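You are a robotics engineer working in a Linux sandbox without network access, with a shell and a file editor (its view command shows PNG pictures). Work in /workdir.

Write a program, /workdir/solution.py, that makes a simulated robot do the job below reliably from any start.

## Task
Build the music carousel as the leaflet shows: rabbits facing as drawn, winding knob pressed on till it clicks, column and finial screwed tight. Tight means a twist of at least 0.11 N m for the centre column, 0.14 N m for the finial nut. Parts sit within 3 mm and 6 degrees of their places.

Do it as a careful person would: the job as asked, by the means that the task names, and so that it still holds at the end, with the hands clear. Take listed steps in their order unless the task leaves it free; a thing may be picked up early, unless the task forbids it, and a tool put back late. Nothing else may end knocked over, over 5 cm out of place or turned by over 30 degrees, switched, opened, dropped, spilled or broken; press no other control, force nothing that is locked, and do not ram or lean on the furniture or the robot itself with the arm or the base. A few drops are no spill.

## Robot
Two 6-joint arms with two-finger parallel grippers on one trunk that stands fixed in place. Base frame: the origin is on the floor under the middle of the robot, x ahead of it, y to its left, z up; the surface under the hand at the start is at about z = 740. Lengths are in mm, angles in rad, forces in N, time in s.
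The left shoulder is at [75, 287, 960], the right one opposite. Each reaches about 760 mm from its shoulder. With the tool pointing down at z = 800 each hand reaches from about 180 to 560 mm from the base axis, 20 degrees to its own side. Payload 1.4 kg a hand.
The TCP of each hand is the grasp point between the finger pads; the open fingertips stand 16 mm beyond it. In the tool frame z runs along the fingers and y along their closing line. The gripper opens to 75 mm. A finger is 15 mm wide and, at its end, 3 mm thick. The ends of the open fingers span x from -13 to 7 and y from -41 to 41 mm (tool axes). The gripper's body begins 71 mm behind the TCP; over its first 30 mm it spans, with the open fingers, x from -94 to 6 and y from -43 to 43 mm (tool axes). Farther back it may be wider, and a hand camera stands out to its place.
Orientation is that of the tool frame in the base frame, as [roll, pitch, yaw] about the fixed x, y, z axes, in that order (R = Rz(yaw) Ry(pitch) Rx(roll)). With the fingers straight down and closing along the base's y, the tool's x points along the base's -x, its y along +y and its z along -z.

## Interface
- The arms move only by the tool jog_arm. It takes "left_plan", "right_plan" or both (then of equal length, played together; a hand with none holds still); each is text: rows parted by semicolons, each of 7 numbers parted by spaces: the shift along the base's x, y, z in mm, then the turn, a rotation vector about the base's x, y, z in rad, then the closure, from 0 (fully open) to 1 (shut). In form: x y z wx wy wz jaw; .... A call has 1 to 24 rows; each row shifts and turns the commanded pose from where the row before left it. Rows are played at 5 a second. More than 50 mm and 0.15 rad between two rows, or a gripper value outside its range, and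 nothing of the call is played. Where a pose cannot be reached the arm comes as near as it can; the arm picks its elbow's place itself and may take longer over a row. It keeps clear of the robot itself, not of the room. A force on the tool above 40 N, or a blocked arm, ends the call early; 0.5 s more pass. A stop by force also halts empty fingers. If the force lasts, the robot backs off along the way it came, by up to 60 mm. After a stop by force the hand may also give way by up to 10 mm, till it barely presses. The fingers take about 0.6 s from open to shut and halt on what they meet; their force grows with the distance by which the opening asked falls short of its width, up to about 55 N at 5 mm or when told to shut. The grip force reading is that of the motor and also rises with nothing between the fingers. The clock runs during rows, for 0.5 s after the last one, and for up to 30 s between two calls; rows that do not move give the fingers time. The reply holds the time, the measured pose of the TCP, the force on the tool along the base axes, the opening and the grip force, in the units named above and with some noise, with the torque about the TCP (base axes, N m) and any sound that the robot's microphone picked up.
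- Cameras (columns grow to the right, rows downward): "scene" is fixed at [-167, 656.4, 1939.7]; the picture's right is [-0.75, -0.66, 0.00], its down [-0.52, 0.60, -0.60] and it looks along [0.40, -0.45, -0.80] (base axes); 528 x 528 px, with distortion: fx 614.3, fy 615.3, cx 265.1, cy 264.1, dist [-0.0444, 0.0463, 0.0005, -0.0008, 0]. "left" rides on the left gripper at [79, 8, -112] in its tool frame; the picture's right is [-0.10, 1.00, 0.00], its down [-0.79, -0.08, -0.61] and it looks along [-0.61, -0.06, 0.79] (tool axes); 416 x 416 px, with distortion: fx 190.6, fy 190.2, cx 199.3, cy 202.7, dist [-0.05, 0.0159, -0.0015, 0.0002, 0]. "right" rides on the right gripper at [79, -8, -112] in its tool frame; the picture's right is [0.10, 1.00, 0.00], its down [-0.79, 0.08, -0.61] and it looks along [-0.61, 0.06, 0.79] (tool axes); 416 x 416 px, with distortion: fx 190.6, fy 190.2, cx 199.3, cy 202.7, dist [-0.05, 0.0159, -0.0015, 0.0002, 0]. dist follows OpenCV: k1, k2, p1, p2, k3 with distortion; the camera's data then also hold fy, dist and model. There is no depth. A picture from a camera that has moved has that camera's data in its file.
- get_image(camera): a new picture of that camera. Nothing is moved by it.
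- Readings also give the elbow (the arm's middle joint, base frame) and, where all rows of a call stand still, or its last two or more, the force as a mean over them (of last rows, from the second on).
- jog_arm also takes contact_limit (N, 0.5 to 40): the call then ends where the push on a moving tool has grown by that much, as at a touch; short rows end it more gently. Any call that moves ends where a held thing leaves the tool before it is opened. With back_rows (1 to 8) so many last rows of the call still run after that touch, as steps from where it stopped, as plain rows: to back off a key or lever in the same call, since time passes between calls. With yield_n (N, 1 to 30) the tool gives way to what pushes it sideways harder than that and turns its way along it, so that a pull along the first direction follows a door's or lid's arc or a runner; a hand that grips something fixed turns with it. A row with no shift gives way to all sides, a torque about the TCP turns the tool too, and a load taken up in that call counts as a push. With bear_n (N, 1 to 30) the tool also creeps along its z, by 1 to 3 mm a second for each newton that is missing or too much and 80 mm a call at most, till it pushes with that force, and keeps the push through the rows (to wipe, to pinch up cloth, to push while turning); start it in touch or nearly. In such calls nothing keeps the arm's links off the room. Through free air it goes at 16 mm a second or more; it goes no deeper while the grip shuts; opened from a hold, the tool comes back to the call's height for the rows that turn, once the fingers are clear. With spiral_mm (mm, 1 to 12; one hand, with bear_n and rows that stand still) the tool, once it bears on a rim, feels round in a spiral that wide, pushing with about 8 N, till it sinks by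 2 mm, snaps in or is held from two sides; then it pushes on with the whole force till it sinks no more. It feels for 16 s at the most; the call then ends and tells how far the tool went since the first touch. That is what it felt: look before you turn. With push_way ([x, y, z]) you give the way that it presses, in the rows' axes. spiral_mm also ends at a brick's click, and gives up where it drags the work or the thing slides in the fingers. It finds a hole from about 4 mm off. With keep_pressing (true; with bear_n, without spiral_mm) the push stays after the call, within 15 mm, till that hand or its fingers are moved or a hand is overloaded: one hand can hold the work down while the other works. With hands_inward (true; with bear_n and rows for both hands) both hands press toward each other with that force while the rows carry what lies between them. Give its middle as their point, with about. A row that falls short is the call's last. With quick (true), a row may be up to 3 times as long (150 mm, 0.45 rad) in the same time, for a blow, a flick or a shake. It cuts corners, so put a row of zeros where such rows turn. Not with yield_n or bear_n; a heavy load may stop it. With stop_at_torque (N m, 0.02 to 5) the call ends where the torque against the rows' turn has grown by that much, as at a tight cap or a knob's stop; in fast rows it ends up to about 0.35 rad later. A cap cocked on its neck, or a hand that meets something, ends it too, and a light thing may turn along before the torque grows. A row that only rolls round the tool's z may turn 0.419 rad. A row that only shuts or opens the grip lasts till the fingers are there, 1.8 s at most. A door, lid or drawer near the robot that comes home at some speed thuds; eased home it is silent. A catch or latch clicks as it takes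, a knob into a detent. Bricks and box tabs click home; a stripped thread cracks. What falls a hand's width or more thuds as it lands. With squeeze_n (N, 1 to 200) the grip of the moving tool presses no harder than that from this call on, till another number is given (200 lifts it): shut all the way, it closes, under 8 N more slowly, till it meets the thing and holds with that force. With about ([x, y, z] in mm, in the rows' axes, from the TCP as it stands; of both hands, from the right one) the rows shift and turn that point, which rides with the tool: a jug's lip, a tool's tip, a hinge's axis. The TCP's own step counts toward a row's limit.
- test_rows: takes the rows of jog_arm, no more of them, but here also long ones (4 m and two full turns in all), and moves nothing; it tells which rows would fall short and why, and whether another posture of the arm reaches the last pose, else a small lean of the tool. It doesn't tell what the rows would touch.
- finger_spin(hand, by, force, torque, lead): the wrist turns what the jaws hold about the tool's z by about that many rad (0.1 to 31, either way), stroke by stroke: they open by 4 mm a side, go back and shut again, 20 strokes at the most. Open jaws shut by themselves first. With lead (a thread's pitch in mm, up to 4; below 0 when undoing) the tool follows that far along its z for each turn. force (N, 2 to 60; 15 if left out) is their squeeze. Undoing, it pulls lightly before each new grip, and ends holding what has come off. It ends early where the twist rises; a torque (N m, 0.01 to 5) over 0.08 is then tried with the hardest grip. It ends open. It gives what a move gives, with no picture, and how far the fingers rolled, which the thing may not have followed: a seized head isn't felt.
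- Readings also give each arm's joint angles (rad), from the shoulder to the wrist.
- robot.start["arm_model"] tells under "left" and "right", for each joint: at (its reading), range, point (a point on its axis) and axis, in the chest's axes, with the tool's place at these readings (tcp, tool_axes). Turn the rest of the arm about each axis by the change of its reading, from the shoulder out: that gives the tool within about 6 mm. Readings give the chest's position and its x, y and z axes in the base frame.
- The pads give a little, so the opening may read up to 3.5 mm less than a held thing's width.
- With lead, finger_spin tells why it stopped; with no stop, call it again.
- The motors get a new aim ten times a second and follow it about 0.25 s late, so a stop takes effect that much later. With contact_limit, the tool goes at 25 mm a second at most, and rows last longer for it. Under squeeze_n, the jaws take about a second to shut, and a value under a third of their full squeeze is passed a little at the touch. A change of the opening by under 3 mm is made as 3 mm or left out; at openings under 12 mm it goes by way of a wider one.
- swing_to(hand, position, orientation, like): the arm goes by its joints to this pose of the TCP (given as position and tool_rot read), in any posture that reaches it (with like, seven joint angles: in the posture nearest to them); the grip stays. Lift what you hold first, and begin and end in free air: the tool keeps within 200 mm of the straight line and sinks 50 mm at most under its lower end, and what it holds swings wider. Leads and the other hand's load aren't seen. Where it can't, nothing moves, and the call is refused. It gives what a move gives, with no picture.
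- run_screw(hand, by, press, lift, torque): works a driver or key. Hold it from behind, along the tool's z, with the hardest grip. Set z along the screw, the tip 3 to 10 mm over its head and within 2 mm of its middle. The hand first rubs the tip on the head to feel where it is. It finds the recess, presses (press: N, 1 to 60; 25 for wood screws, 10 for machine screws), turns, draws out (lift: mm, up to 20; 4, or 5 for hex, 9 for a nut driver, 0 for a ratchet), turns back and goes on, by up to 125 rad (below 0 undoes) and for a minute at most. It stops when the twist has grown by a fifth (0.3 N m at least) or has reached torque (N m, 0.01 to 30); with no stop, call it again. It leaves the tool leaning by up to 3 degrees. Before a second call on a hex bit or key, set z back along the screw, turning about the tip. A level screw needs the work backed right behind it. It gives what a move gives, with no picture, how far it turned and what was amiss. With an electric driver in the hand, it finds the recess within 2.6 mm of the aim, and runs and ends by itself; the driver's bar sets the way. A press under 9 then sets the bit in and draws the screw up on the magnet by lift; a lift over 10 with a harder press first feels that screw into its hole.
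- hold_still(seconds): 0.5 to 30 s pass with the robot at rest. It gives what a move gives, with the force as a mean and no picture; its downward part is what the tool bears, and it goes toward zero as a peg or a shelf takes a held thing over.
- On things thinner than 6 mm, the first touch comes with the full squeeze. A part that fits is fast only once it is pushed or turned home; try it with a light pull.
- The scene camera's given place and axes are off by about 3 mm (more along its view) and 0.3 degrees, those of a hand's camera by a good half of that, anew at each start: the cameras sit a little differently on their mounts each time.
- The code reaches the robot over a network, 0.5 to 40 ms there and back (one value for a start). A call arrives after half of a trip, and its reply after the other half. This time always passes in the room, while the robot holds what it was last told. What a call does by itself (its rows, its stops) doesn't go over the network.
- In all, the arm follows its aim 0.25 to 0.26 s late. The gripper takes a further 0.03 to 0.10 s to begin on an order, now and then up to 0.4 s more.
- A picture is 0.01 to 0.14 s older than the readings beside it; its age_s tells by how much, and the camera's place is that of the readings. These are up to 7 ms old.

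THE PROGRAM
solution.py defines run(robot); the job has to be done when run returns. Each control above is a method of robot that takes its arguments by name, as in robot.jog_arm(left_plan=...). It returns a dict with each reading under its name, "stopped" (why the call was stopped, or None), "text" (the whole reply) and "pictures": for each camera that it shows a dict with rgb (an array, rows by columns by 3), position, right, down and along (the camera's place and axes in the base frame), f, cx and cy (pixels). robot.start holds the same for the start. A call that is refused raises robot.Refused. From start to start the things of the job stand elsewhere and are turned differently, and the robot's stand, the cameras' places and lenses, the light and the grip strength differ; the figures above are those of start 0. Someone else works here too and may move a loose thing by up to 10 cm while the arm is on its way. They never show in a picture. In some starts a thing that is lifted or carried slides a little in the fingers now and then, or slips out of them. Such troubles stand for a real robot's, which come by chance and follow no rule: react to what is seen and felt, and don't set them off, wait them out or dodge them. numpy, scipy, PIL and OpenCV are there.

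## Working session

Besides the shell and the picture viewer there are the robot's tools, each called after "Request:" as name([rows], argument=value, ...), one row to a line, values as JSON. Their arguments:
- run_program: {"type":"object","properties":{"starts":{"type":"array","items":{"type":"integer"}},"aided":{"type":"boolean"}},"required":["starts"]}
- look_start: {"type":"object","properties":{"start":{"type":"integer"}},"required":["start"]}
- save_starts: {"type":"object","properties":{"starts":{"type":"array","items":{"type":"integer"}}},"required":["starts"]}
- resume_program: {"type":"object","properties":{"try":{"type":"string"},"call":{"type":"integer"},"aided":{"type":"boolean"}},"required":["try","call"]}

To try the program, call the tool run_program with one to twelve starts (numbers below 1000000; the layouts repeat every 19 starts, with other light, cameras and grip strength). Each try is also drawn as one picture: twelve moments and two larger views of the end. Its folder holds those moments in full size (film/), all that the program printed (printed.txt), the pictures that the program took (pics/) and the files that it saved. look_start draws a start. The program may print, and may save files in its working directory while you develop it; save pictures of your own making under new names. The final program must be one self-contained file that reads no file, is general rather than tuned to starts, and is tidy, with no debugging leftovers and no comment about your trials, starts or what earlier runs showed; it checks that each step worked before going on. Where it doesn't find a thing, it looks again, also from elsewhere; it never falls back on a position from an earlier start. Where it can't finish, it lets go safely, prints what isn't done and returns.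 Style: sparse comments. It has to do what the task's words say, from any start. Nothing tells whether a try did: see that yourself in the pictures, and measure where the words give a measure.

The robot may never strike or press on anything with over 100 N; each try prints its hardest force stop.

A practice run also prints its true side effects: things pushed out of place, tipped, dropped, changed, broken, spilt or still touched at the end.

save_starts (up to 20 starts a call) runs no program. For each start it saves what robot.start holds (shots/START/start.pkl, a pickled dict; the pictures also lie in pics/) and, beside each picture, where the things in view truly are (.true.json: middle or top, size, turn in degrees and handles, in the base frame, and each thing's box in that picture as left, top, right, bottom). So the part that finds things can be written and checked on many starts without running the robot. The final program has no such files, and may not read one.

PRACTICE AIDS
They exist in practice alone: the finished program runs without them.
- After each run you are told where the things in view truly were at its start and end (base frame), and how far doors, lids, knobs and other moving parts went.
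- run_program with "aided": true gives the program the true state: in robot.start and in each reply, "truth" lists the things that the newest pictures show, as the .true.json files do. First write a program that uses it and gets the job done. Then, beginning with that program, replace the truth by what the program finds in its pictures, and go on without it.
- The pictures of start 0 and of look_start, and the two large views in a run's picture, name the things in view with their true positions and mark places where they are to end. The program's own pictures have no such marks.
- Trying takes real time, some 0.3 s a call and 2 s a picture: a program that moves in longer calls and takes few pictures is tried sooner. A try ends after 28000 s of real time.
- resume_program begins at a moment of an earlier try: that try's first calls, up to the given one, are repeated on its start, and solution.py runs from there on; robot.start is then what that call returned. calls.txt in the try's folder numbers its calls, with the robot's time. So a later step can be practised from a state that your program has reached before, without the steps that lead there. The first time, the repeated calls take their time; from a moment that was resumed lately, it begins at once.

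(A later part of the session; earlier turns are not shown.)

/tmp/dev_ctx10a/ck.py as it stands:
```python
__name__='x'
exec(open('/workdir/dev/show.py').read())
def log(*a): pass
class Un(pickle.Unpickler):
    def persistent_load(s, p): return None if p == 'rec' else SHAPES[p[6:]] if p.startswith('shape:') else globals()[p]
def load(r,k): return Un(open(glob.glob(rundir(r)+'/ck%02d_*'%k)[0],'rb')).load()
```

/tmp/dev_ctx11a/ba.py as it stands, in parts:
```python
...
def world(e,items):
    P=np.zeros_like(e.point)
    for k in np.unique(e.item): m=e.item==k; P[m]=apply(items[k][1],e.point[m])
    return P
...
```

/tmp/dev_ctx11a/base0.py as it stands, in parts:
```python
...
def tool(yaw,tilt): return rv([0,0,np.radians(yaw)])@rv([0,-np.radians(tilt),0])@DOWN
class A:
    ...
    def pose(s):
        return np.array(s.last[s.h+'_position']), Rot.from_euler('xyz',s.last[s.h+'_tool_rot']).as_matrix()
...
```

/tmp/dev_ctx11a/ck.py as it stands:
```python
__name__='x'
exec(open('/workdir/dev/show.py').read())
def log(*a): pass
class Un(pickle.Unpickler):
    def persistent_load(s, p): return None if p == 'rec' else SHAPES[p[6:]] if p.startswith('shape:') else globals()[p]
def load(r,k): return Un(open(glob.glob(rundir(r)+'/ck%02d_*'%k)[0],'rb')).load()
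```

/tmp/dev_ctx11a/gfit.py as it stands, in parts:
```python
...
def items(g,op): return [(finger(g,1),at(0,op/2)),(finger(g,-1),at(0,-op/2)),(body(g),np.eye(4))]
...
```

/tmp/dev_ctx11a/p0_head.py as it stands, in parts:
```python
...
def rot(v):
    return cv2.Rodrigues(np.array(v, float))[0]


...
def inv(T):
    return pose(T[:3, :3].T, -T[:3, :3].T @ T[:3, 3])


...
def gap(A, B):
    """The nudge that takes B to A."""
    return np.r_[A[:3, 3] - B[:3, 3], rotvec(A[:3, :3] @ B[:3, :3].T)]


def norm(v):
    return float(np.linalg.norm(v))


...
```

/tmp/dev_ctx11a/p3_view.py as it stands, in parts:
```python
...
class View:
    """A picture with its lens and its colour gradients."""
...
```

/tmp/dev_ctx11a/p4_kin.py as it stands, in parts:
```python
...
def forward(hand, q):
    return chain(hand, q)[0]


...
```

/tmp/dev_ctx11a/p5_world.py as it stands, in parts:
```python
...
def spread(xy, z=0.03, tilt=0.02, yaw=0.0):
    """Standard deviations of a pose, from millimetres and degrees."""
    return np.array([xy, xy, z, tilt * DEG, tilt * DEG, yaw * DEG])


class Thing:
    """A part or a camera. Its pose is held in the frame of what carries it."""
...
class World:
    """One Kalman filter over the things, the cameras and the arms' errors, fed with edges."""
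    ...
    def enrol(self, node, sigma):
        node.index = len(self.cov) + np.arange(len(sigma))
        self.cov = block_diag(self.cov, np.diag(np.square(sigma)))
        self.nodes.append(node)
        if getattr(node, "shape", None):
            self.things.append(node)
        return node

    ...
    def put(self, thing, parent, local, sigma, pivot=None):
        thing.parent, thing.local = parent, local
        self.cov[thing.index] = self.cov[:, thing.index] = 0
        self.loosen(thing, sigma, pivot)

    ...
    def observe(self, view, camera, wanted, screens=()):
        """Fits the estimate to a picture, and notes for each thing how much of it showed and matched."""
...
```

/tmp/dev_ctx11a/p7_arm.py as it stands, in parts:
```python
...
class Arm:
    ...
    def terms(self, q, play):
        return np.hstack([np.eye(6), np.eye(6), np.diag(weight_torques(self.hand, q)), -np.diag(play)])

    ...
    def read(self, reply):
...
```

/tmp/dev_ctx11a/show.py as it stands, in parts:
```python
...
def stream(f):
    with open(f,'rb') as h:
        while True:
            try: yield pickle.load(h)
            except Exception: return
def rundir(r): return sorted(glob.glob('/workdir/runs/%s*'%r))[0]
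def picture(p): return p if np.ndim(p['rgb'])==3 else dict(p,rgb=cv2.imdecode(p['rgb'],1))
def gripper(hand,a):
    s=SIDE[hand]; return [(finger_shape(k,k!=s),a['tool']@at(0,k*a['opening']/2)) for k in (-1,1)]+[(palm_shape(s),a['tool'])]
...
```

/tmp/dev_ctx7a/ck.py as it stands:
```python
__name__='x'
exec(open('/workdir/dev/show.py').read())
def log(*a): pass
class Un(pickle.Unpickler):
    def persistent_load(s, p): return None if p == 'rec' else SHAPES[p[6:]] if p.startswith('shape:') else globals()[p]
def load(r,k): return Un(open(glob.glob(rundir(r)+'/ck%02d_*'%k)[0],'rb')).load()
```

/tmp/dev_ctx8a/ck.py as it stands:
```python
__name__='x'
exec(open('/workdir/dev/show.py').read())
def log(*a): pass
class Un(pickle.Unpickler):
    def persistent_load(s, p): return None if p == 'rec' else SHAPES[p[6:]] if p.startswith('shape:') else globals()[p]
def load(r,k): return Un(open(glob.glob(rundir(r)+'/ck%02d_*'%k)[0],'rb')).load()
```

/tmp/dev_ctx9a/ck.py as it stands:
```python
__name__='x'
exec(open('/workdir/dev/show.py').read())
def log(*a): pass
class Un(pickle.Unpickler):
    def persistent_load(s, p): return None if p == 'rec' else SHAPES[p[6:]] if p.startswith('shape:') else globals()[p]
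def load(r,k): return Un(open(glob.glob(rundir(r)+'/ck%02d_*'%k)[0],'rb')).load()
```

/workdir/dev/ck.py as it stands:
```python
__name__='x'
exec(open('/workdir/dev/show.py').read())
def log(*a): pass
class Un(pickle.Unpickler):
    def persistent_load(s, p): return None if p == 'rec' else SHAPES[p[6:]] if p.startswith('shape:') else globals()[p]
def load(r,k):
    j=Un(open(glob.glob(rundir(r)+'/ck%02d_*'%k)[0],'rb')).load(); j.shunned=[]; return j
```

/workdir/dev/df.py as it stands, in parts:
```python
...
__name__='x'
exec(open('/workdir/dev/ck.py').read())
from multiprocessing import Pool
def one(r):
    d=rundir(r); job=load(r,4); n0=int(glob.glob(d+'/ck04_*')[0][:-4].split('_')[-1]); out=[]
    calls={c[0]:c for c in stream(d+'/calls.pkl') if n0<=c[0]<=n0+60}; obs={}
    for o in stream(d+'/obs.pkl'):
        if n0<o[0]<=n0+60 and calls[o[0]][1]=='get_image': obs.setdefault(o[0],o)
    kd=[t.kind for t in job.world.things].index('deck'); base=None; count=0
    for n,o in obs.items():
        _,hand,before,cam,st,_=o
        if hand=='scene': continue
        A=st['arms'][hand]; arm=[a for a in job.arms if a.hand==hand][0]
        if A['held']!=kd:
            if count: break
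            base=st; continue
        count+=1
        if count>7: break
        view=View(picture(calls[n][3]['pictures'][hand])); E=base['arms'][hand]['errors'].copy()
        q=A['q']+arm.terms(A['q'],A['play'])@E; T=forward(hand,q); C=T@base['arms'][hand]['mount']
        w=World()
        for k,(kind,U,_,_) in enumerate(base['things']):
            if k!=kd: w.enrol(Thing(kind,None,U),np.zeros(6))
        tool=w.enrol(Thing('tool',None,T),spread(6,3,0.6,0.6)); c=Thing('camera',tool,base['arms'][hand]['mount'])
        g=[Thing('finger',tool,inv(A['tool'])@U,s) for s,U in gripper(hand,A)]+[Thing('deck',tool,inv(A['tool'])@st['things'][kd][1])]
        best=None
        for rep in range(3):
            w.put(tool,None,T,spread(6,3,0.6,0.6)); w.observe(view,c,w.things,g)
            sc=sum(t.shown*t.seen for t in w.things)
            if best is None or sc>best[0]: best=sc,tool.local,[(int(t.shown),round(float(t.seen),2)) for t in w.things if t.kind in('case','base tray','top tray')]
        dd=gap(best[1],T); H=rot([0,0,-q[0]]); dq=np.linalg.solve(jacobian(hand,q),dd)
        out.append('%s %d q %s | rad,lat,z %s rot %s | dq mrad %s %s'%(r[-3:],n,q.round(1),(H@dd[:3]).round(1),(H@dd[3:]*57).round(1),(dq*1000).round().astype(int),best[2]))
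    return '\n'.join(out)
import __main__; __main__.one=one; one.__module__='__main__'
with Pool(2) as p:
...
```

```bash
cd /workdir && for f in runs/03[13]_start*/log.txt; do awk -v r=$(echo $f | cut -c6-17) '/==== step/{s=$5" "$7} /poor/{c[s]++} END{o=""; for(k in c) o=o" | "k":"c[k]; if(o!="") print r,o}' $f; done; python dev/df.py 031_start125 2>&1 | cut -c1-200; python dev/show.py 033_start144 1.25 3 0 113 115 117 123 126 128
```

```text
031_start119  | 14 pole:1 | 13 rabbit:7 | 0 case:1
031_start122  | 5 tree:8 | 4 deck:7
031_start125  | 6 tree:1 | 4 deck:5 | 0 case:1
033_start136  | 4 deck:53
033_start144  | 6 tree:1 | 4 deck:3
125 111 q [0.1 1.1 0.9 0.9 0.1 0.5] | rad,lat,z [ 1.1  1.1 -0.7] rot [-0.2  0.4 -0.3] | dq mrad [  3  18 -32  22   5   8] [(0, 0.0), (233, 0.96), (37, 0.95)]
125 113 q [-0.9  0.6  1.4  1.  -0.1 -0.7] | rad,lat,z [-5.5 -9.7 -1.9] rot [ 0.   1.1 -1.2] | dq mrad [-22  -2  10  11  -1  -1] [(112, 0.18), (97, 0.94), (173, 0.95)]
125 117 q [-0.9  0.6  1.4  0.9 -0.2 -0.8] | rad,lat,z [ -5.9 -10.   -2.5] rot [ 0.1  1.  -1.3] | dq mrad [-23  -3  14   7  -2  -1] [(116, 0.17), (112, 0.95), (163, 0.93)]
125 121 q [-0.9  0.6  1.5  0.8 -0.2 -0.7] | rad,lat,z [ -5.5 -10.2  -1.7] rot [ 0.1  0.8 -1.3] | dq mrad [-24  -6  16   4  -2  -1] [(119, 0.23), (101, 0.75), (176, 0.88)]
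125 126 q [-0.8  0.8  1.1  1.2  0.  -0.8] | rad,lat,z [-7.  -9.1 -1.1] rot [ 0.1  0.6 -1.2] | dq mrad [-21 -16  35  -7  -2  -1] [(0, 0.0), (138, 0.97), (154, 0.96)]
125 130 q [-0.8  0.8  1.1  1.2  0.  -0.8] | rad,lat,z [-6.9 -8.5 -1.1] rot [ 0.1  0.7 -1.1] | dq mrad [-20 -15  33  -6  -2  -1] [(0, 0.0), (139, 0.96), (164, 0.95)]
125 133 q [-0.8  0.8  1.1  1.1  0.  -0.8] | rad,lat,z [-6.9 -8.8 -0.8] rot [ 0.2  0.7 -1.1] | dq mrad [-21 -15  31  -4  -3  -1] [(0, 0.0), (139, 0.96), (156, 0.94)]

[113, 115, 117, 123, 126, 128]
```

View /workdir/v/a.png

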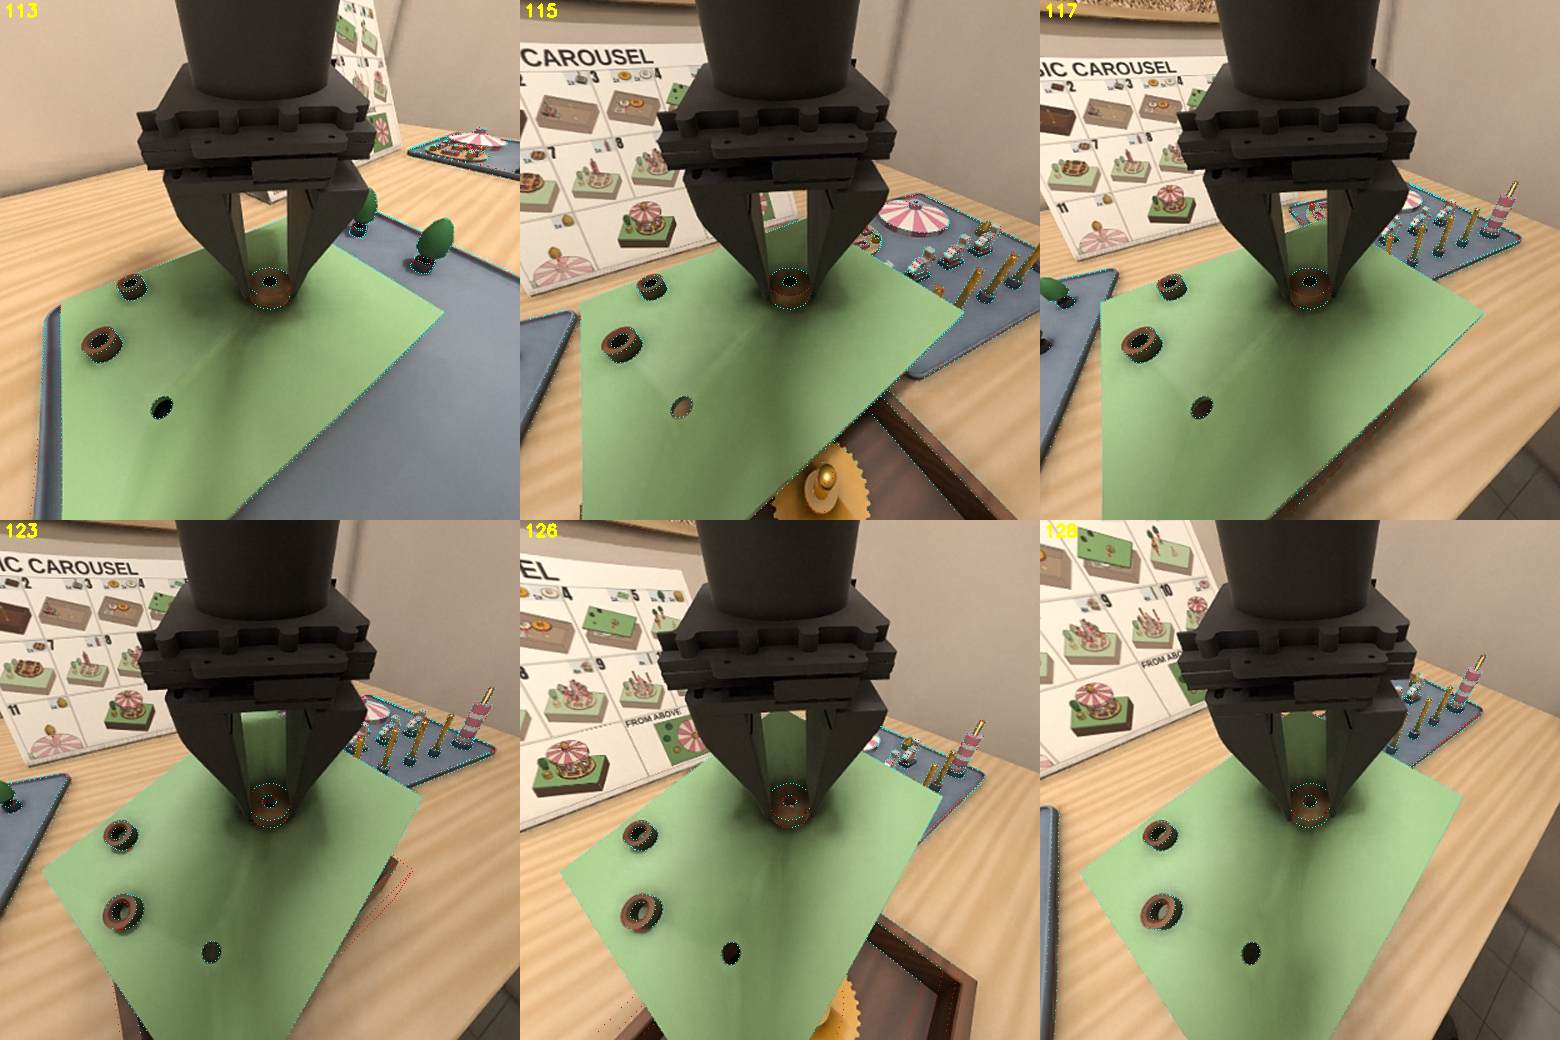

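```bash
cd /workdir && cat > dev/df2.py <<'E'
# df2.py RUN CK n0 n1 [every]: the camera fitted freely to the world of a checkpoint, against that checkpoint's arm model
__name__='x'
exec(open('/workdir/dev/ck.py').read())
from multiprocessing import Pool
r,ck,n0,n1=sys.argv[1],*map(int,sys.argv[2:5]); d=rundir(r); job=load(r,ck)
calls={c[0]:c for c in stream(d+'/calls.pkl') if n0<=c[0]<=n1}; obs={}
for o in stream(d+'/obs.pkl'):
    if n0<=o[0]<=n1 and calls[o[0]][1]=='get_image' and o[1]!='scene': obs.setdefault(o[0],o)
def one(n):
    _,hand,before,cam,st,_=obs[n]; A=st['arms'][hand]; arm=[a for a in job.arms if a.hand==hand][0]
    view=View(picture(calls[n][3]['pictures'][hand])); q=A['q']+arm.terms(A['q'],A['play'])@arm.errors; T=forward(hand,q)
    w=World(); g=[]; tool=w.enrol(Thing('tool',None,T),np.zeros(6)); c=Thing('camera',tool,arm.camera.local)
    for k,t in enumerate(job.world.things):
        U=st['things'][k][1]
        if k==A['held']: g.append(Thing(t.kind,tool,inv(A['tool'])@U))
        elif t in job.bodies or norm(U[:3,3]-t.pose()[:3,3])<30: w.enrol(Thing(t.kind,None,t.pose()),np.zeros(6))
        else: g.append(Thing(t.kind,None,U))
    g+=[Thing('finger',tool,inv(A['tool'])@U,s) for s,U in gripper(hand,A)]; best=None
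    for rep in range(2):
        w.put(tool,None,T,spread(6,3,0.6,0.6)); w.observe(view,c,w.things,g); sc=sum(t.shown*t.seen for t in w.things)
        if best is None or sc>best[0]: best=sc,tool.local,[(int(t.shown),round(float(t.seen),2)) for t in w.things if t.kind in('case','base tray','top tray')]
    dd=gap(best[1],T); H=rot([0,0,-q[0]])
    return '%d %s %-5s q %s | %s rot %s %s'%(n,hand[0],st['things'][A['held']][0][:5] if A['held'] else '',A['q'].round(2),(H@dd[:3]).round(1),(H@dd[3:]*57).round(1),best[2])
import __main__; __main__.one=one; one.__module__='__main__'
with Pool(2) as p:
    for x in p.imap(one,list(obs)[::int((sys.argv+[1])[5])]): print(x,flush=True)
E
python dev/df2.py 033_start144 4 86 175 2>&1 | cut -c1-170; python dev/df2.py 033_start136 4 118 270 2 2>&1 | cut -c1-170
```

```text
87 l small q [-0.05  0.7   1.71  0.84 -0.02  0.33] | [0.3 4.2 0.6] rot [-0.3 -0.   0. ] [(68, 0.98), (189, 0.92), (64, 0.91)]
89 l small q [-0.76  0.77  1.41  1.05 -0.02 -0.68] | [-0.  -0.1 -0.1] rot [0. 0. 0.] [(489, 0.81), (111, 0.93), (179, 0.91)]
93 l small q [-0.75  0.8   1.43  1.01 -0.02 -0.67] | [-0.1 -0.1 -0.4] rot [ 0.  0. -0.] [(521, 0.77), (112, 0.9), (155, 0.94)]
97 l small q [-0.75  0.8   1.43  1.01 -0.02 -0.67] | [ 0.4  0.1 -0.3] rot [ 0.  -0.1  0. ] [(511, 0.76), (112, 0.91), (159, 0.94)]
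100 l small q [-0.75  0.83  1.45  0.96 -0.02 -0.67] | [-0.   0.1 -0.2] rot [ 0. -0.  0.] [(560, 0.71), (113, 0.88), (133, 0.91)]
104 l       q [-0.75  0.76  1.38  1.09 -0.02 -0.67] | [-0.1 -0.  -0.2] rot [ 0. -0.  0.] [(464, 0.8), (109, 0.95), (169, 0.95)]
106 l       q [0.1  1.1  0.79 1.16 0.15 0.71] | [ 6.6 12.3  0.1] rot [-0.1 -0.3  0.8] [(0, 0.0), (317, 0.89), (95, 0.93)]
109 l       q [0.06 1.13 0.89 1.04 0.14 0.71] | [ 5.6 12.   0.3] rot [-0.2 -0.4  0.7] [(0, 0.0), (321, 0.87), (77, 0.95)]
111 l       q [0.06 1.14 0.88 1.04 0.13 0.71] | [ 6.  11.9  0.6] rot [-0.1 -0.3  0.7] [(0, 0.0), (325, 0.79), (74, 0.93)]
113 l deck  q [0.06 1.13 0.85 1.1  0.13 0.71] | [ 5.7 12.5 -0.6] rot [-0.2 -0.   0.7] [(0, 0.0), (220, 0.87), (92, 0.92)]
115 l deck  q [-0.8   1.22  0.31  1.5  -0.12 -0.43] | [ 7.6 21.8 -2.5] rot [-0.2 -0.   0.9] [(71, 0.93), (43, 0.93), (150, 0.97)]
117 l deck  q [-0.88  0.69  1.27  1.07 -0.13 -0.49] | [ 0.1 -0.6 -0.6] rot [ 0.1  0.2 -0. ] [(0, 0.0), (75, 0.95), (198, 0.94)]
120 l deck  q [-0.86  0.71  1.32  1.   -0.13 -0.5 ] | [ 0.1 -0.6 -0.6] rot [ 0.   0.2 -0.2] [(57, 0.06), (78, 0.95), (235, 0.94)]
123 l deck  q [-0.86  0.7   1.39  0.93 -0.12 -0.49] | [ 0.1 -1.1  0.1] rot [-0.   0.  -0.3] [(0, 0.0), (72, 0.93), (230, 0.79)]
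126 l deck  q [-0.81  1.16  0.42  1.41 -0.01 -0.21] | [ 5.9 20.4 -0.7] rot [ 0.  -0.2  1.1] [(85, 1.0), (0, 0.0), (117, 0.92)]
128 l deck  q [-0.84  1.05  0.65  1.52 -0.01 -0.23] | [ 3.1 12.3 -1. ] rot [-0.4 -0.1  0.4] [(0, 0.0), (48, 0.79), (99, 0.91)]
132 l deck  q [-0.84  1.11  0.64  1.52 -0.01 -0.23] | [ 2.9 11.7  0.8] rot [-0.1 -0.1  0.6] [(0, 0.0), (38, 0.0), (110, 0.91)]
136 l deck  q [-0.84  1.1   0.64  1.52 -0.01 -0.23] | [ 4.4 11.5 -0.6] rot [-0.3 -0.   0.5] [(0, 0.0), (5, 0.73), (108, 0.91)]
140 l deck  q [-0.84  1.1   0.65  1.52 -0.01 -0.23] | [ 4.5 11.6 -0.4] rot [-0.3 -0.   0.5] [(0, 0.0), (28, 0.69), (108, 0.92)]
144 l deck  q [-0.83  1.11  0.84  1.34 -0.01 -0.23] | [ 0.3  7.7 -0.5] rot [-0.  -0.4  0.5] [(45, 0.57), (0, 0.0), (146, 0.92)]
148 l       q [-0.84  1.08  0.73  1.49 -0.01 -0.23] | [ 1.8  6.8 -0.8] rot [-0.2 -0.2  0.4] [(33, 0.73), (36, 0.66), (124, 0.93)]
150 l       q [-0.21  0.9   1.06  1.15 -0.    0.17] | [-1.4  8.7  4.7] rot [0.1 0.  0.6] [(48, 0.81), (319, 0.9), (109, 0.92)]
155 l       q [-0.22  0.99  1.16  0.96 -0.01  0.16] | [ 2.6  6.9 -0.3] rot [-0.2 -0.3  0.2] [(0, 0.0), (285, 0.9), (73, 0.89)]
157 l       q [-0.22  0.99  1.16  0.96 -0.01  0.16] | [ 2.8  7.3 -0. ] rot [-0.2 -0.3  0.1] [(0, 0.0), (274, 0.9), (74, 0.91)]
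159 l tree  q [-0.22  0.96  1.14  1.01 -0.01  0.16] | [-2.6  8.4  2.9] rot [ 0.1 -0.3  0.5] [(17, 0.83), (298, 0.88), (92, 0.93)]
161 l tree  q [-0.68  0.6   1.57  0.95 -0.02 -0.07] | [ 0.3  0.9 -0.5] rot [ 0.   0.2 -0. ] [(102, 0.74), (111, 0.96), (133, 0.92)]
165 l tree  q [-0.67  0.61  1.62  0.88 -0.02 -0.08] | [ 0.3  0.4 -0.6] rot [ 0.1  0.  -0.1] [(107, 0.76), (118, 0.95), (147, 0.91)]
169 l tree  q [-0.67  0.6   1.61  0.88 -0.02 -0.08] | [ 0.5  0.5 -0.7] rot [ 0.   0.1 -0.1] [(108, 0.74), (116, 0.94), (143, 0.9)]
171 l tree  q [-0.67  0.62  1.63  0.84 -0.03 -0.08] | [ 0.4  0.5 -0.6] rot [-0.   0.1 -0.1] [(112, 0.76), (124, 0.92), (157, 0.9)]
175 l       q [-0.66  0.56  1.55  0.99 -0.03 -0.07] | [-0.1 -0.1 -0.8] rot [ 0.1  0.1 -0.1] [(98, 0.76), (116, 0.96), (135, 0.91)]
120 l deck  q [-0.76  1.14  0.47  1.36 -0.03 -0.28] | [ 3.1  7.7 -2.9] rot [-0.2  0.3  0.6] [(73, 0.94), (0, 0.0), (210, 0.9)]
126 l deck  q [-0.81  0.76  1.25  1.05 -0.05 -0.33] | [0.3 0.1 0.1] rot [-0.1  0.3 -0.2] [(0, 0.0), (66, 0.83), (187, 0.84)]
132 l deck  q [-0.8   0.75  1.25  1.05 -0.04 -0.33] | [0.2 0.3 0.3] rot [-0.1  0.3 -0.2] [(42, 0.47), (66, 0.84), (188, 0.85)]
138 l deck  q [-0.76  1.14  0.48  1.37 -0.04 -0.28] | [ 2.8  7.  -2.6] rot [-0.2  0.3  0.5] [(72, 0.98), (0, 0.0), (193, 0.9)]
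144 l deck  q [-0.81  0.76  1.24  1.05 -0.05 -0.35] | [-0.2 -0.4  0.1] rot [-0.2  0.3 -0.1] [(57, 0.98), (68, 0.82), (196, 0.86)]
149 l deck  q [-0.8   0.76  1.26  1.03 -0.04 -0.33] | [-0.3  1.6 -0.2] rot [-0.1  0.1  0. ] [(138, 0.93), (66, 0.83), (195, 0.85)]
154 l deck  q [-0.81  0.73  1.22  1.1  -0.04 -0.32] | [0.7 0.1 0.7] rot [-0.1  0.3 -0.2] [(0, 0.0), (68, 0.91), (181, 0.86)]
162 l deck  q [-0.8   0.74  1.28  1.03 -0.04 -0.31] | [ 0.5 -0.   0.1] rot [-0.   0.4 -0.2] [(0, 0.0), (66, 0.84), (185, 0.84)]
169 l deck  q [-0.8   0.76  1.28  1.02 -0.04 -0.32] | [-0.1  1.3  0.3] rot [-0.2  0.2  0. ] [(51, 0.59), (65, 0.8), (191, 0.84)]
174 l deck  q [-0.8   0.75  1.21  1.11 -0.05 -0.31] | [ 0.2 -0.7  0.7] rot [-0.1  0.2 -0.1] [(35, 0.56), (64, 0.93), (174, 0.87)]
180 l deck  q [-0.81  0.76  1.25  1.06 -0.05 -0.3 ] | [-0.1 -0.2  0. ] rot [-0.1  0.3 -0.2] [(20, 0.66), (66, 0.87), (181, 0.83)]
186 l deck  q [-0.76  1.14  0.47  1.37 -0.05 -0.28] | [ 2.9  7.8 -2.6] rot [-0.2  0.3  0.6] [(73, 0.95), (0, 0.0), (204, 0.91)]
192 l deck  q [-0.81  0.76  1.26  1.05 -0.05 -0.34] | [0.2 0.1 0.2] rot [-0.   0.2 -0.2] [(0, 0.0), (68, 0.85), (194, 0.86)]
199 l deck  q [-0.81  0.76  1.27  1.03 -0.05 -0.32] | [0.  0.3 0.2] rot [-0.2  0.2 -0.2] [(42, 0.47), (66, 0.82), (192, 0.85)]
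204 l deck  q [-0.81  0.74  1.21  1.11 -0.04 -0.31] | [ 0.7 -0.1  0.7] rot [-0.1  0.2 -0.2] [(0, 0.0), (67, 0.9), (181, 0.87)]
212 l deck  q [-0.8   0.76  1.24  1.07 -0.04 -0.31] | [ 0.  -0.   0.2] rot [-0.1  0.2 -0.2] [(18, 0.55), (66, 0.84), (182, 0.85)]
219 l deck  q [-0.8   0.76  1.27  1.03 -0.05 -0.32] | [-0.1 -0.   0.5] rot [-0.2  0.2 -0.1] [(136, 0.94), (66, 0.81), (191, 0.83)]
224 l deck  q [-0.81  0.74  1.21  1.12 -0.05 -0.31] | [0.8 0.1 0.7] rot [-0.1  0.2 -0.2] [(0, 0.0), (68, 0.91), (171, 0.86)]
231 l deck  q [-0.8   0.75  1.28  1.02 -0.04 -0.31] | [-0.2  2.1  0.2] rot [-0.2  0.2  0. ] [(0, 0.0), (66, 0.83), (188, 0.82)]
236 l deck  q [-0.81  0.75  1.19  1.13 -0.04 -0.31] | [0.5 0.1 0.4] rot [-0.1  0.2 -0.2] [(0, 0.0), (67, 0.89), (167, 0.86)]
241 l deck  q [0.13 1.01 1.01 1.05 0.07 0.56] | [ 1.2 -2.   1.1] rot [-0.9  0.1 -0.1] [(0, 0.0), (150, 0.93), (46, 0.9)]
247 l deck  q [0.13 1.04 1.02 1.02 0.05 0.56] | [ 0.8 -1.3  0.8] rot [-0.9  0.2 -0. ] [(0, 0.0), (180, 0.96), (34, 0.89)]
252 l deck  q [0.13 1.06 1.06 0.96 0.05 0.56] | [ 1.8 -2.3  2. ] rot [-0.9 -0.2 -0.1] [(0, 0.0), (291, 0.87), (24, 0.9)]
262 l       q [ 0.12  0.51  1.46  1.07 -0.19 -0.89] | [-0.9 -1.3  1. ] rot [-1.  -0.1 -0.2] [(0, 0.0), (403, 0.9), (0, 0.0)]
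266 l       q [0.27 0.5  1.48 1.07 0.17 0.93] | [ 0.4 -2.5 -0.2] rot [-1.  -0.2 -0.1] [(110, 0.85), (440, 0.97), (104, 0.93)]
```

```bash
cd /workdir && cat > /tmp/am.py <<'E'
exec(open('/workdir/dev/show.py').read())
for r in ('033_start144','033_start131'):
    c=next(iter(stream(rundir(r)+'/calls.pkl')))[3]
    if r.endswith('144'):
        m=c['arm_model']['left']
        for j in (m['joints'] if isinstance(m,dict) and 'joints' in m else [m]): print(j)
        print({k:v for k,v in m.items() if k!='joints'} if isinstance(m,dict) else '')
    print([(k,v) for k,v in c.items() if 'chest' in k])
E
python /tmp/am.py | cut -c1-400
```

```text
  File "/tmp/am.py", line 1, in <module>
    exec(open('/workdir/dev/show.py').read())
    ~~~~^^^^^^^^^^^^^^^^^^^^^^^^^^^^^^^^^^^^^
  File "<string>", line 13, in <module>
IndexError: list index out of range
```

```bash
cd /workdir && ls && wc -c dev/p*.py && cat dev/p4_kin.py dev/p7_arm.py
```

```text
dev
pics
runs
shots
solution.py
start0
sv
v
  1989 dev/p0_head.py
  6381 dev/p1_shape.py
  6648 dev/p2_parts.py
  6853 dev/p3_view.py
  2913 dev/p4_kin.py
  9365 dev/p5_world.py
 12928 dev/p6_find.py
  8653 dev/p7_arm.py
 42090 dev/p8_job.py
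   578 dev/p9_run.py
   860 dev/pi.py
  1692 dev/pl.py
  5303 dev/pm.py
106253 total
# ---------------------------------------------------------------- arm geometry

SIDE = {"left": -1, "right": 1}
FOREARM = np.hypot(245, 60)
LOW = np.array([-2.5, -1.45, 0.45, -1.45, -1.45, -1.98])
HIGH = np.array([2.5, 1.97, 2.97, 1.45, 1.45, 1.98])
STIFFNESS = np.array([80.0, 80, 80, 10, 10, 10]) * 1000
MASSES = (0.0, 1.47, 0.98, 0.47, 0.40, 0.75)


def tool_axes(yaw, tilt):
    """Fingers down, leaning forward by tilt, the camera behind them."""
    return rot([0, 0, yaw]) @ rot([0, np.pi - tilt, 0])


def chain(hand, q):
    """The tool's pose, and the joints' points and axes."""
    p, R = np.array([60, -300 * SIDE[hand], 960.0]), np.eye(3)
    points, axes = [], []
    for angle, k, link in zip(q, (2, 1, 1, 1, 0, 2),
                              ([20, 0, 0], [0, 0, 264], [-60, 0, 245], [0, 0, 74], [0, 0, 0], [44, 0, 166.3])):
        points.append(p)
        axes.append(R[:, k])
        R = R @ rot(np.eye(3)[k] * angle)
        p = p + R @ link
    return pose(R, p), np.array(points), np.array(axes)


def forward(hand, q):
    return chain(hand, q)[0]


def jacobian(hand, q, point=None):
    T, points, axes = chain(hand, q)
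    return np.vstack([np.cross(axes, (T[:3, 3] if point is None else point) - points).T, axes.T])


def joints(hand, T):
    """Joint angles for a tool pose; the arm is stretched toward a pose that it can't reach."""
    c = apply(T, [-44, 0, -166.3]) - [60, -300 * SIDE[hand], 960]
    heading = np.arctan2(c[1], c[0])
    M = rot([0, 0, -heading]) @ T[:3, :3]
    pitch = np.arctan2(M[0, 2], M[2, 2]) % (2 * np.pi)
    r, h = np.hypot(c[0], c[1]) - 20 - 74 * np.sin(pitch), c[2] - 74 * np.cos(pitch)
    bend = np.arccos(np.clip((r * r + h * h - 264 ** 2 - FOREARM ** 2) / (2 * 264 * FOREARM), -1, 1))
    shoulder = np.arctan2(r, h) - np.arctan2(FOREARM * np.sin(bend), 264 + FOREARM * np.cos(bend))
    elbow = bend + np.arctan2(60, 245)
    M = rot([0, -pitch, 0]) @ M
    sway = np.arctan2(-M[1, 2], M[2, 2])
    M = rot([-sway, 0, 0]) @ M
    return np.array([heading, shoulder, elbow, pitch - shoulder - elbow, sway, np.arctan2(M[1, 0], M[0, 0])])


def reach(hand, T, point=(0, 0, 0)):
    """Joint angles within their range. Where the arm falls short, the tool leans outward about its point."""
    q, pivot = joints(hand, T), at(*apply(T, point))
    step = pivot @ pose(rot([0.01 * np.sin(q[0]), -0.01 * np.cos(q[0]), 0]), np.zeros(3)) @ inv(pivot)
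    for _ in range(70):
        if q[2] >= LOW[2] and q[3] <= HIGH[3]:
            break
        T = step @ T
        q = joints(hand, T)
    return np.clip(q, LOW, HIGH)


def weight_torques(hand, q):
    T, points, axes = chain(hand, q)
    ends = np.vstack([points, apply(T, [-44, 0, -20])])
    middles = (ends[:-1] + ends[1:]) / 2
    return np.array([sum(axes[j] @ np.cross(middles[k] - points[j], [0, 0, -0.00981 * MASSES[k]])
                         for k in range(j, 6)) for j in range(6)])




# ---------------------------------------------------------------- arms

FRICTION = np.array([1.5, 5, 3.5, 2, 2.3, 2]) / 1000
# The true joint angles differ from the readings by a fixed part, a wandering part, flex under weight and backlash.
FIXED, WANDER = np.array([20, 20, 20, 35, 35, 35]) / 1000, np.array([2, 2, 2, 4, 4, 4]) / 1000
FLEX, BACKLASH = np.array([0, 1, 1, 4, 4, 0]) / 1000, np.array([1.5, 0.3, 0.3, 1, 1.5, 1.5]) / 1000
PLAY = 0.0025
PADS = (0, 0, 10)


class Trouble(Exception):
    pass


class Arm:
    """An arm with its camera. Poses are true ones: the readings, corrected by what the pictures have shown."""
    ESTIMATES = ("errors",)

    def __init__(self, robot, world, hand):
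        self.robot, self.world, self.hand, side = robot, world, hand, SIDE[hand]
        self.errors = np.r_[np.zeros(18), PLAY, np.zeros(5)]
        world.enrol(self, np.r_[FIXED, WANDER, FLEX, BACKLASH])
        self.play, self.lead, self.travelled = np.zeros((3, 6))
        self.q, self.held, self.imprint, self.width, self.jaw = None, None, None, 0.0, 0.0
        self.touching = self.clicked = False
        self.fingers = [Thing("finger", self, at(), finger_shape(s, s != side)) for s in (-1, 1)]
        self.gripper = self.fingers + [Thing("palm", self, at(), palm_shape(side))]
        self.read(robot.start)
        self.command = forward(hand, self.q)
        self.mount = inv(self.command) @ View(robot.start["pictures"][hand]).given
        self.camera = world.enrol(Thing("camera", self, self.mount), spread(1.4, 1.4, 0.2, 0.2))

    def terms(self, q, play):
        return np.hstack([np.eye(6), np.eye(6), np.diag(weight_torques(self.hand, q)), -np.diag(play)])

    def angles(self):
        return self.q + self.basis @ self.errors

    def pose(self):
        return forward(self.hand, self.angles())

    def shift(self, d):
        self.errors = self.errors + d

    def twists(self, size):
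        M = np.zeros((6, size))
        M[:, self.index] = jacobian(self.hand, self.angles(), np.zeros(3)) @ self.basis
        return M

    def played(self, play, step):
        return np.clip(play + step / PLAY, -1, 1)

    def note(self, q):
        if self.q is not None:
            self.play = self.played(self.play, q - self.q)
            self.travelled = self.travelled + np.abs(q - self.q)
        self.q, self.basis = q, self.terms(q, self.play)

    def read(self, reply):
        self.reply, self.opening = reply, reply[self.hand + "_opening"]
        R = Rotation.from_euler("xyz", reply[self.hand + "_tool_rot"]).as_matrix()
        self.note(joints(self.hand, pose(R, reply[self.hand + "_position"])))
        for finger, side in zip(self.fingers, (-1, 1)):
            finger.local = at(0, side * self.opening / 2)
        self.clicked |= any(line.startswith("heard") and ("snap" in line or "click" in line)
                            for line in reply["text"].splitlines())

    def look(self, calibrate=False, ignored=None):
        view = View(self.robot.get_image(camera=self.hand)["pictures"][self.hand])
        self.note(joints(self.hand, view.given @ inv(self.mount)))
        keep = np.ones(24)
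        keep[6:12] = np.exp(-norm(self.travelled) / 1.5 - 0.004)
        self.world.evolve(self, keep, np.r_[np.zeros(6), WANDER, np.zeros(12)] * np.sqrt(1 - keep ** 2))
        self.errors, self.travelled = self.errors * keep, np.zeros(6)
        if self.held:
            down = unit(-self.pose()[2, :3] * [1, 0, 1])
            slide = self.imprint.slide(view, down @ self.mount[:3, :3])
            if slide:
                log("SLID", self.held.kind, slide)
                self.held.shift(np.r_[slide * down, 0, 0, 0])
                self.world.loosen(self.held, spread(0.2, 0.6, 0.5), PADS)
        if calibrate:
            self.world.observe(view, self.camera, self.gripper, self.gripper)
        self.world.observe(view, self.camera, [t for t in self.world.things if t is not ignored], self.gripper)
        return view

    def trim(self, excess):
        """Learns by how much the joints trail their command, unless the tool is held up by something."""
        miss = jacobian(self.hand, self.q)[:3] @ excess
        share = 0.1 if -unit(miss) @ self.force() > 3 else 1 if norm(miss) > 2 else 0.6
        self.command = forward(self.hand, joints(self.hand, self.command) - share * excess)

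    def follow(self, path, rest=1, **options):
        """Plays a row for each set of true joint angles, leading each joint by its friction and by the load."""
        rows, before, play = [], self.q, self.play
        lag = joints(self.hand, self.command) - self.lead - before
        excess = lag - np.clip(lag, -FRICTION, FRICTION)
        if path and not self.touching:
            self.trim(excess)
        lag -= excess
        for goal, load in path:
            moving = goal - before - self.terms(goal, play) @ self.errors
            play = self.played(play, moving * (1 + 3 * (np.abs(moving) > 0.001)))
            q = goal - self.terms(goal, play) @ self.errors
            lag, before = np.clip(lag + 2 * (q - before), -FRICTION, FRICTION), q
            self.lead = jacobian(self.hand, q).T @ load / STIFFNESS
            d = gap(forward(self.hand, np.clip(q + lag + self.lead, LOW - 0.07, HIGH + 0.07)), self.command)
            pieces = int(max(norm(d[:3]) / 49, norm(d[3:]) / 0.147)) + 1
            for _ in range(pieces):
                rows.append(np.r_[np.round(d[:3] / pieces, 1), np.round(d[3:] / pieces, 3)])
                self.command = nudged(self.command, rows[-1])
        return self.play_rows(rows + [np.zeros(6)] * rest, **options)

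    def play_rows(self, rows, **options):
        """Whether the rows were played to their end, and not stopped by the twist."""
        cause = ""
        for i in range(0, len(rows), 24):
            plan = ";".join(" ".join(f"{v:.3f}" for v in (*row, self.jaw)) for row in rows[i:i + 24])
            self.read(self.robot.jog_arm(**{self.hand + "_plan": plan}, **options))
            cause = self.reply["stopped"] or "out of reach" * ("out of reach" in self.reply["text"])
            if cause:
                self.command, self.lead = forward(self.hand, self.q), np.zeros(6)
                break
        if self.held and (self.opening < self.width / 2 or "left the tool" in cause):
            part, self.held = self.held, None
            self.world.put(part, None, part.pose(), np.zeros(6))
            raise Trouble(f"the {part.kind} has slipped out")
        if cause and "torque" not in cause:
            raise Trouble(f"the {self.hand} arm was stopped: {cause}")
        return not cause

    def solve(self, T, point):
        """Joint angles for T. A small step sideways is left to the wrist, as the first joint has backlash."""
        q, first = reach(self.hand, T, point), self.angles()[0]
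        if abs(q[0] - first) < 0.004:
            J = jacobian(self.hand, q, apply(T, point)) * np.array([1, 1, 1, 8, 8, 8])[:, None]
            q += np.r_[1, -np.linalg.lstsq(J[:, 1:], J[:, 0], rcond=None)[0]] * (first - q[0])
        return q

    def straight(self, start, T, pace, point=PADS, push=0.0):
        """A straight path at about pace mm a row, which ends pushing down with a force."""
        d = gap(T, start)
        count = int(max(norm(d[:3]), norm(d[3:]) * 250) / pace) + 1
        load = np.r_[0, 0, -push, np.cross(T[:3, :3] @ point, [0, 0, -push])]
        return [(self.solve(nudged(start, d * u), point), load * u) for u in np.arange(1, count + 1) / count]

    def arc(self, a, b):
        """A path between two sets of joint angles that starts and ends gently."""
        d = gap(forward(self.hand, b), forward(self.hand, a))
        count = int(max(norm(d[:3]) / 28, np.abs(b - a).max() / 0.085, norm(d[3:]) / 0.085)) + 2
        return [(a + (b - a) * u, np.zeros(6)) for u in (1 - np.cos(np.pi * np.arange(1, count + 1) / count)) / 2]

    def line(self, T, pace=12.0, point=PADS, push=0.0, rest=1):
        self.follow(self.straight(self.pose(), T, pace, point, push), rest)

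    def relax(self):
        self.touching = False
        self.line(self.pose())

    def grip(self, opening, squeeze=25):
        self.jaw = float(np.clip(1 - opening / 75, 0, 1))
        self.follow([], 2, squeeze_n=squeeze)

    def force(self):
        return np.array(self.reply[self.hand + "_contact_force"])

    def twist(self):
        """The mean torque about the vertical that the resting tool bears."""
        readings = []
        for _ in range(3):
            self.read(self.robot.hold_still(seconds=0.5))
            readings.append(self.reply[self.hand + "_moment"][2])
        return np.mean(readings)
```

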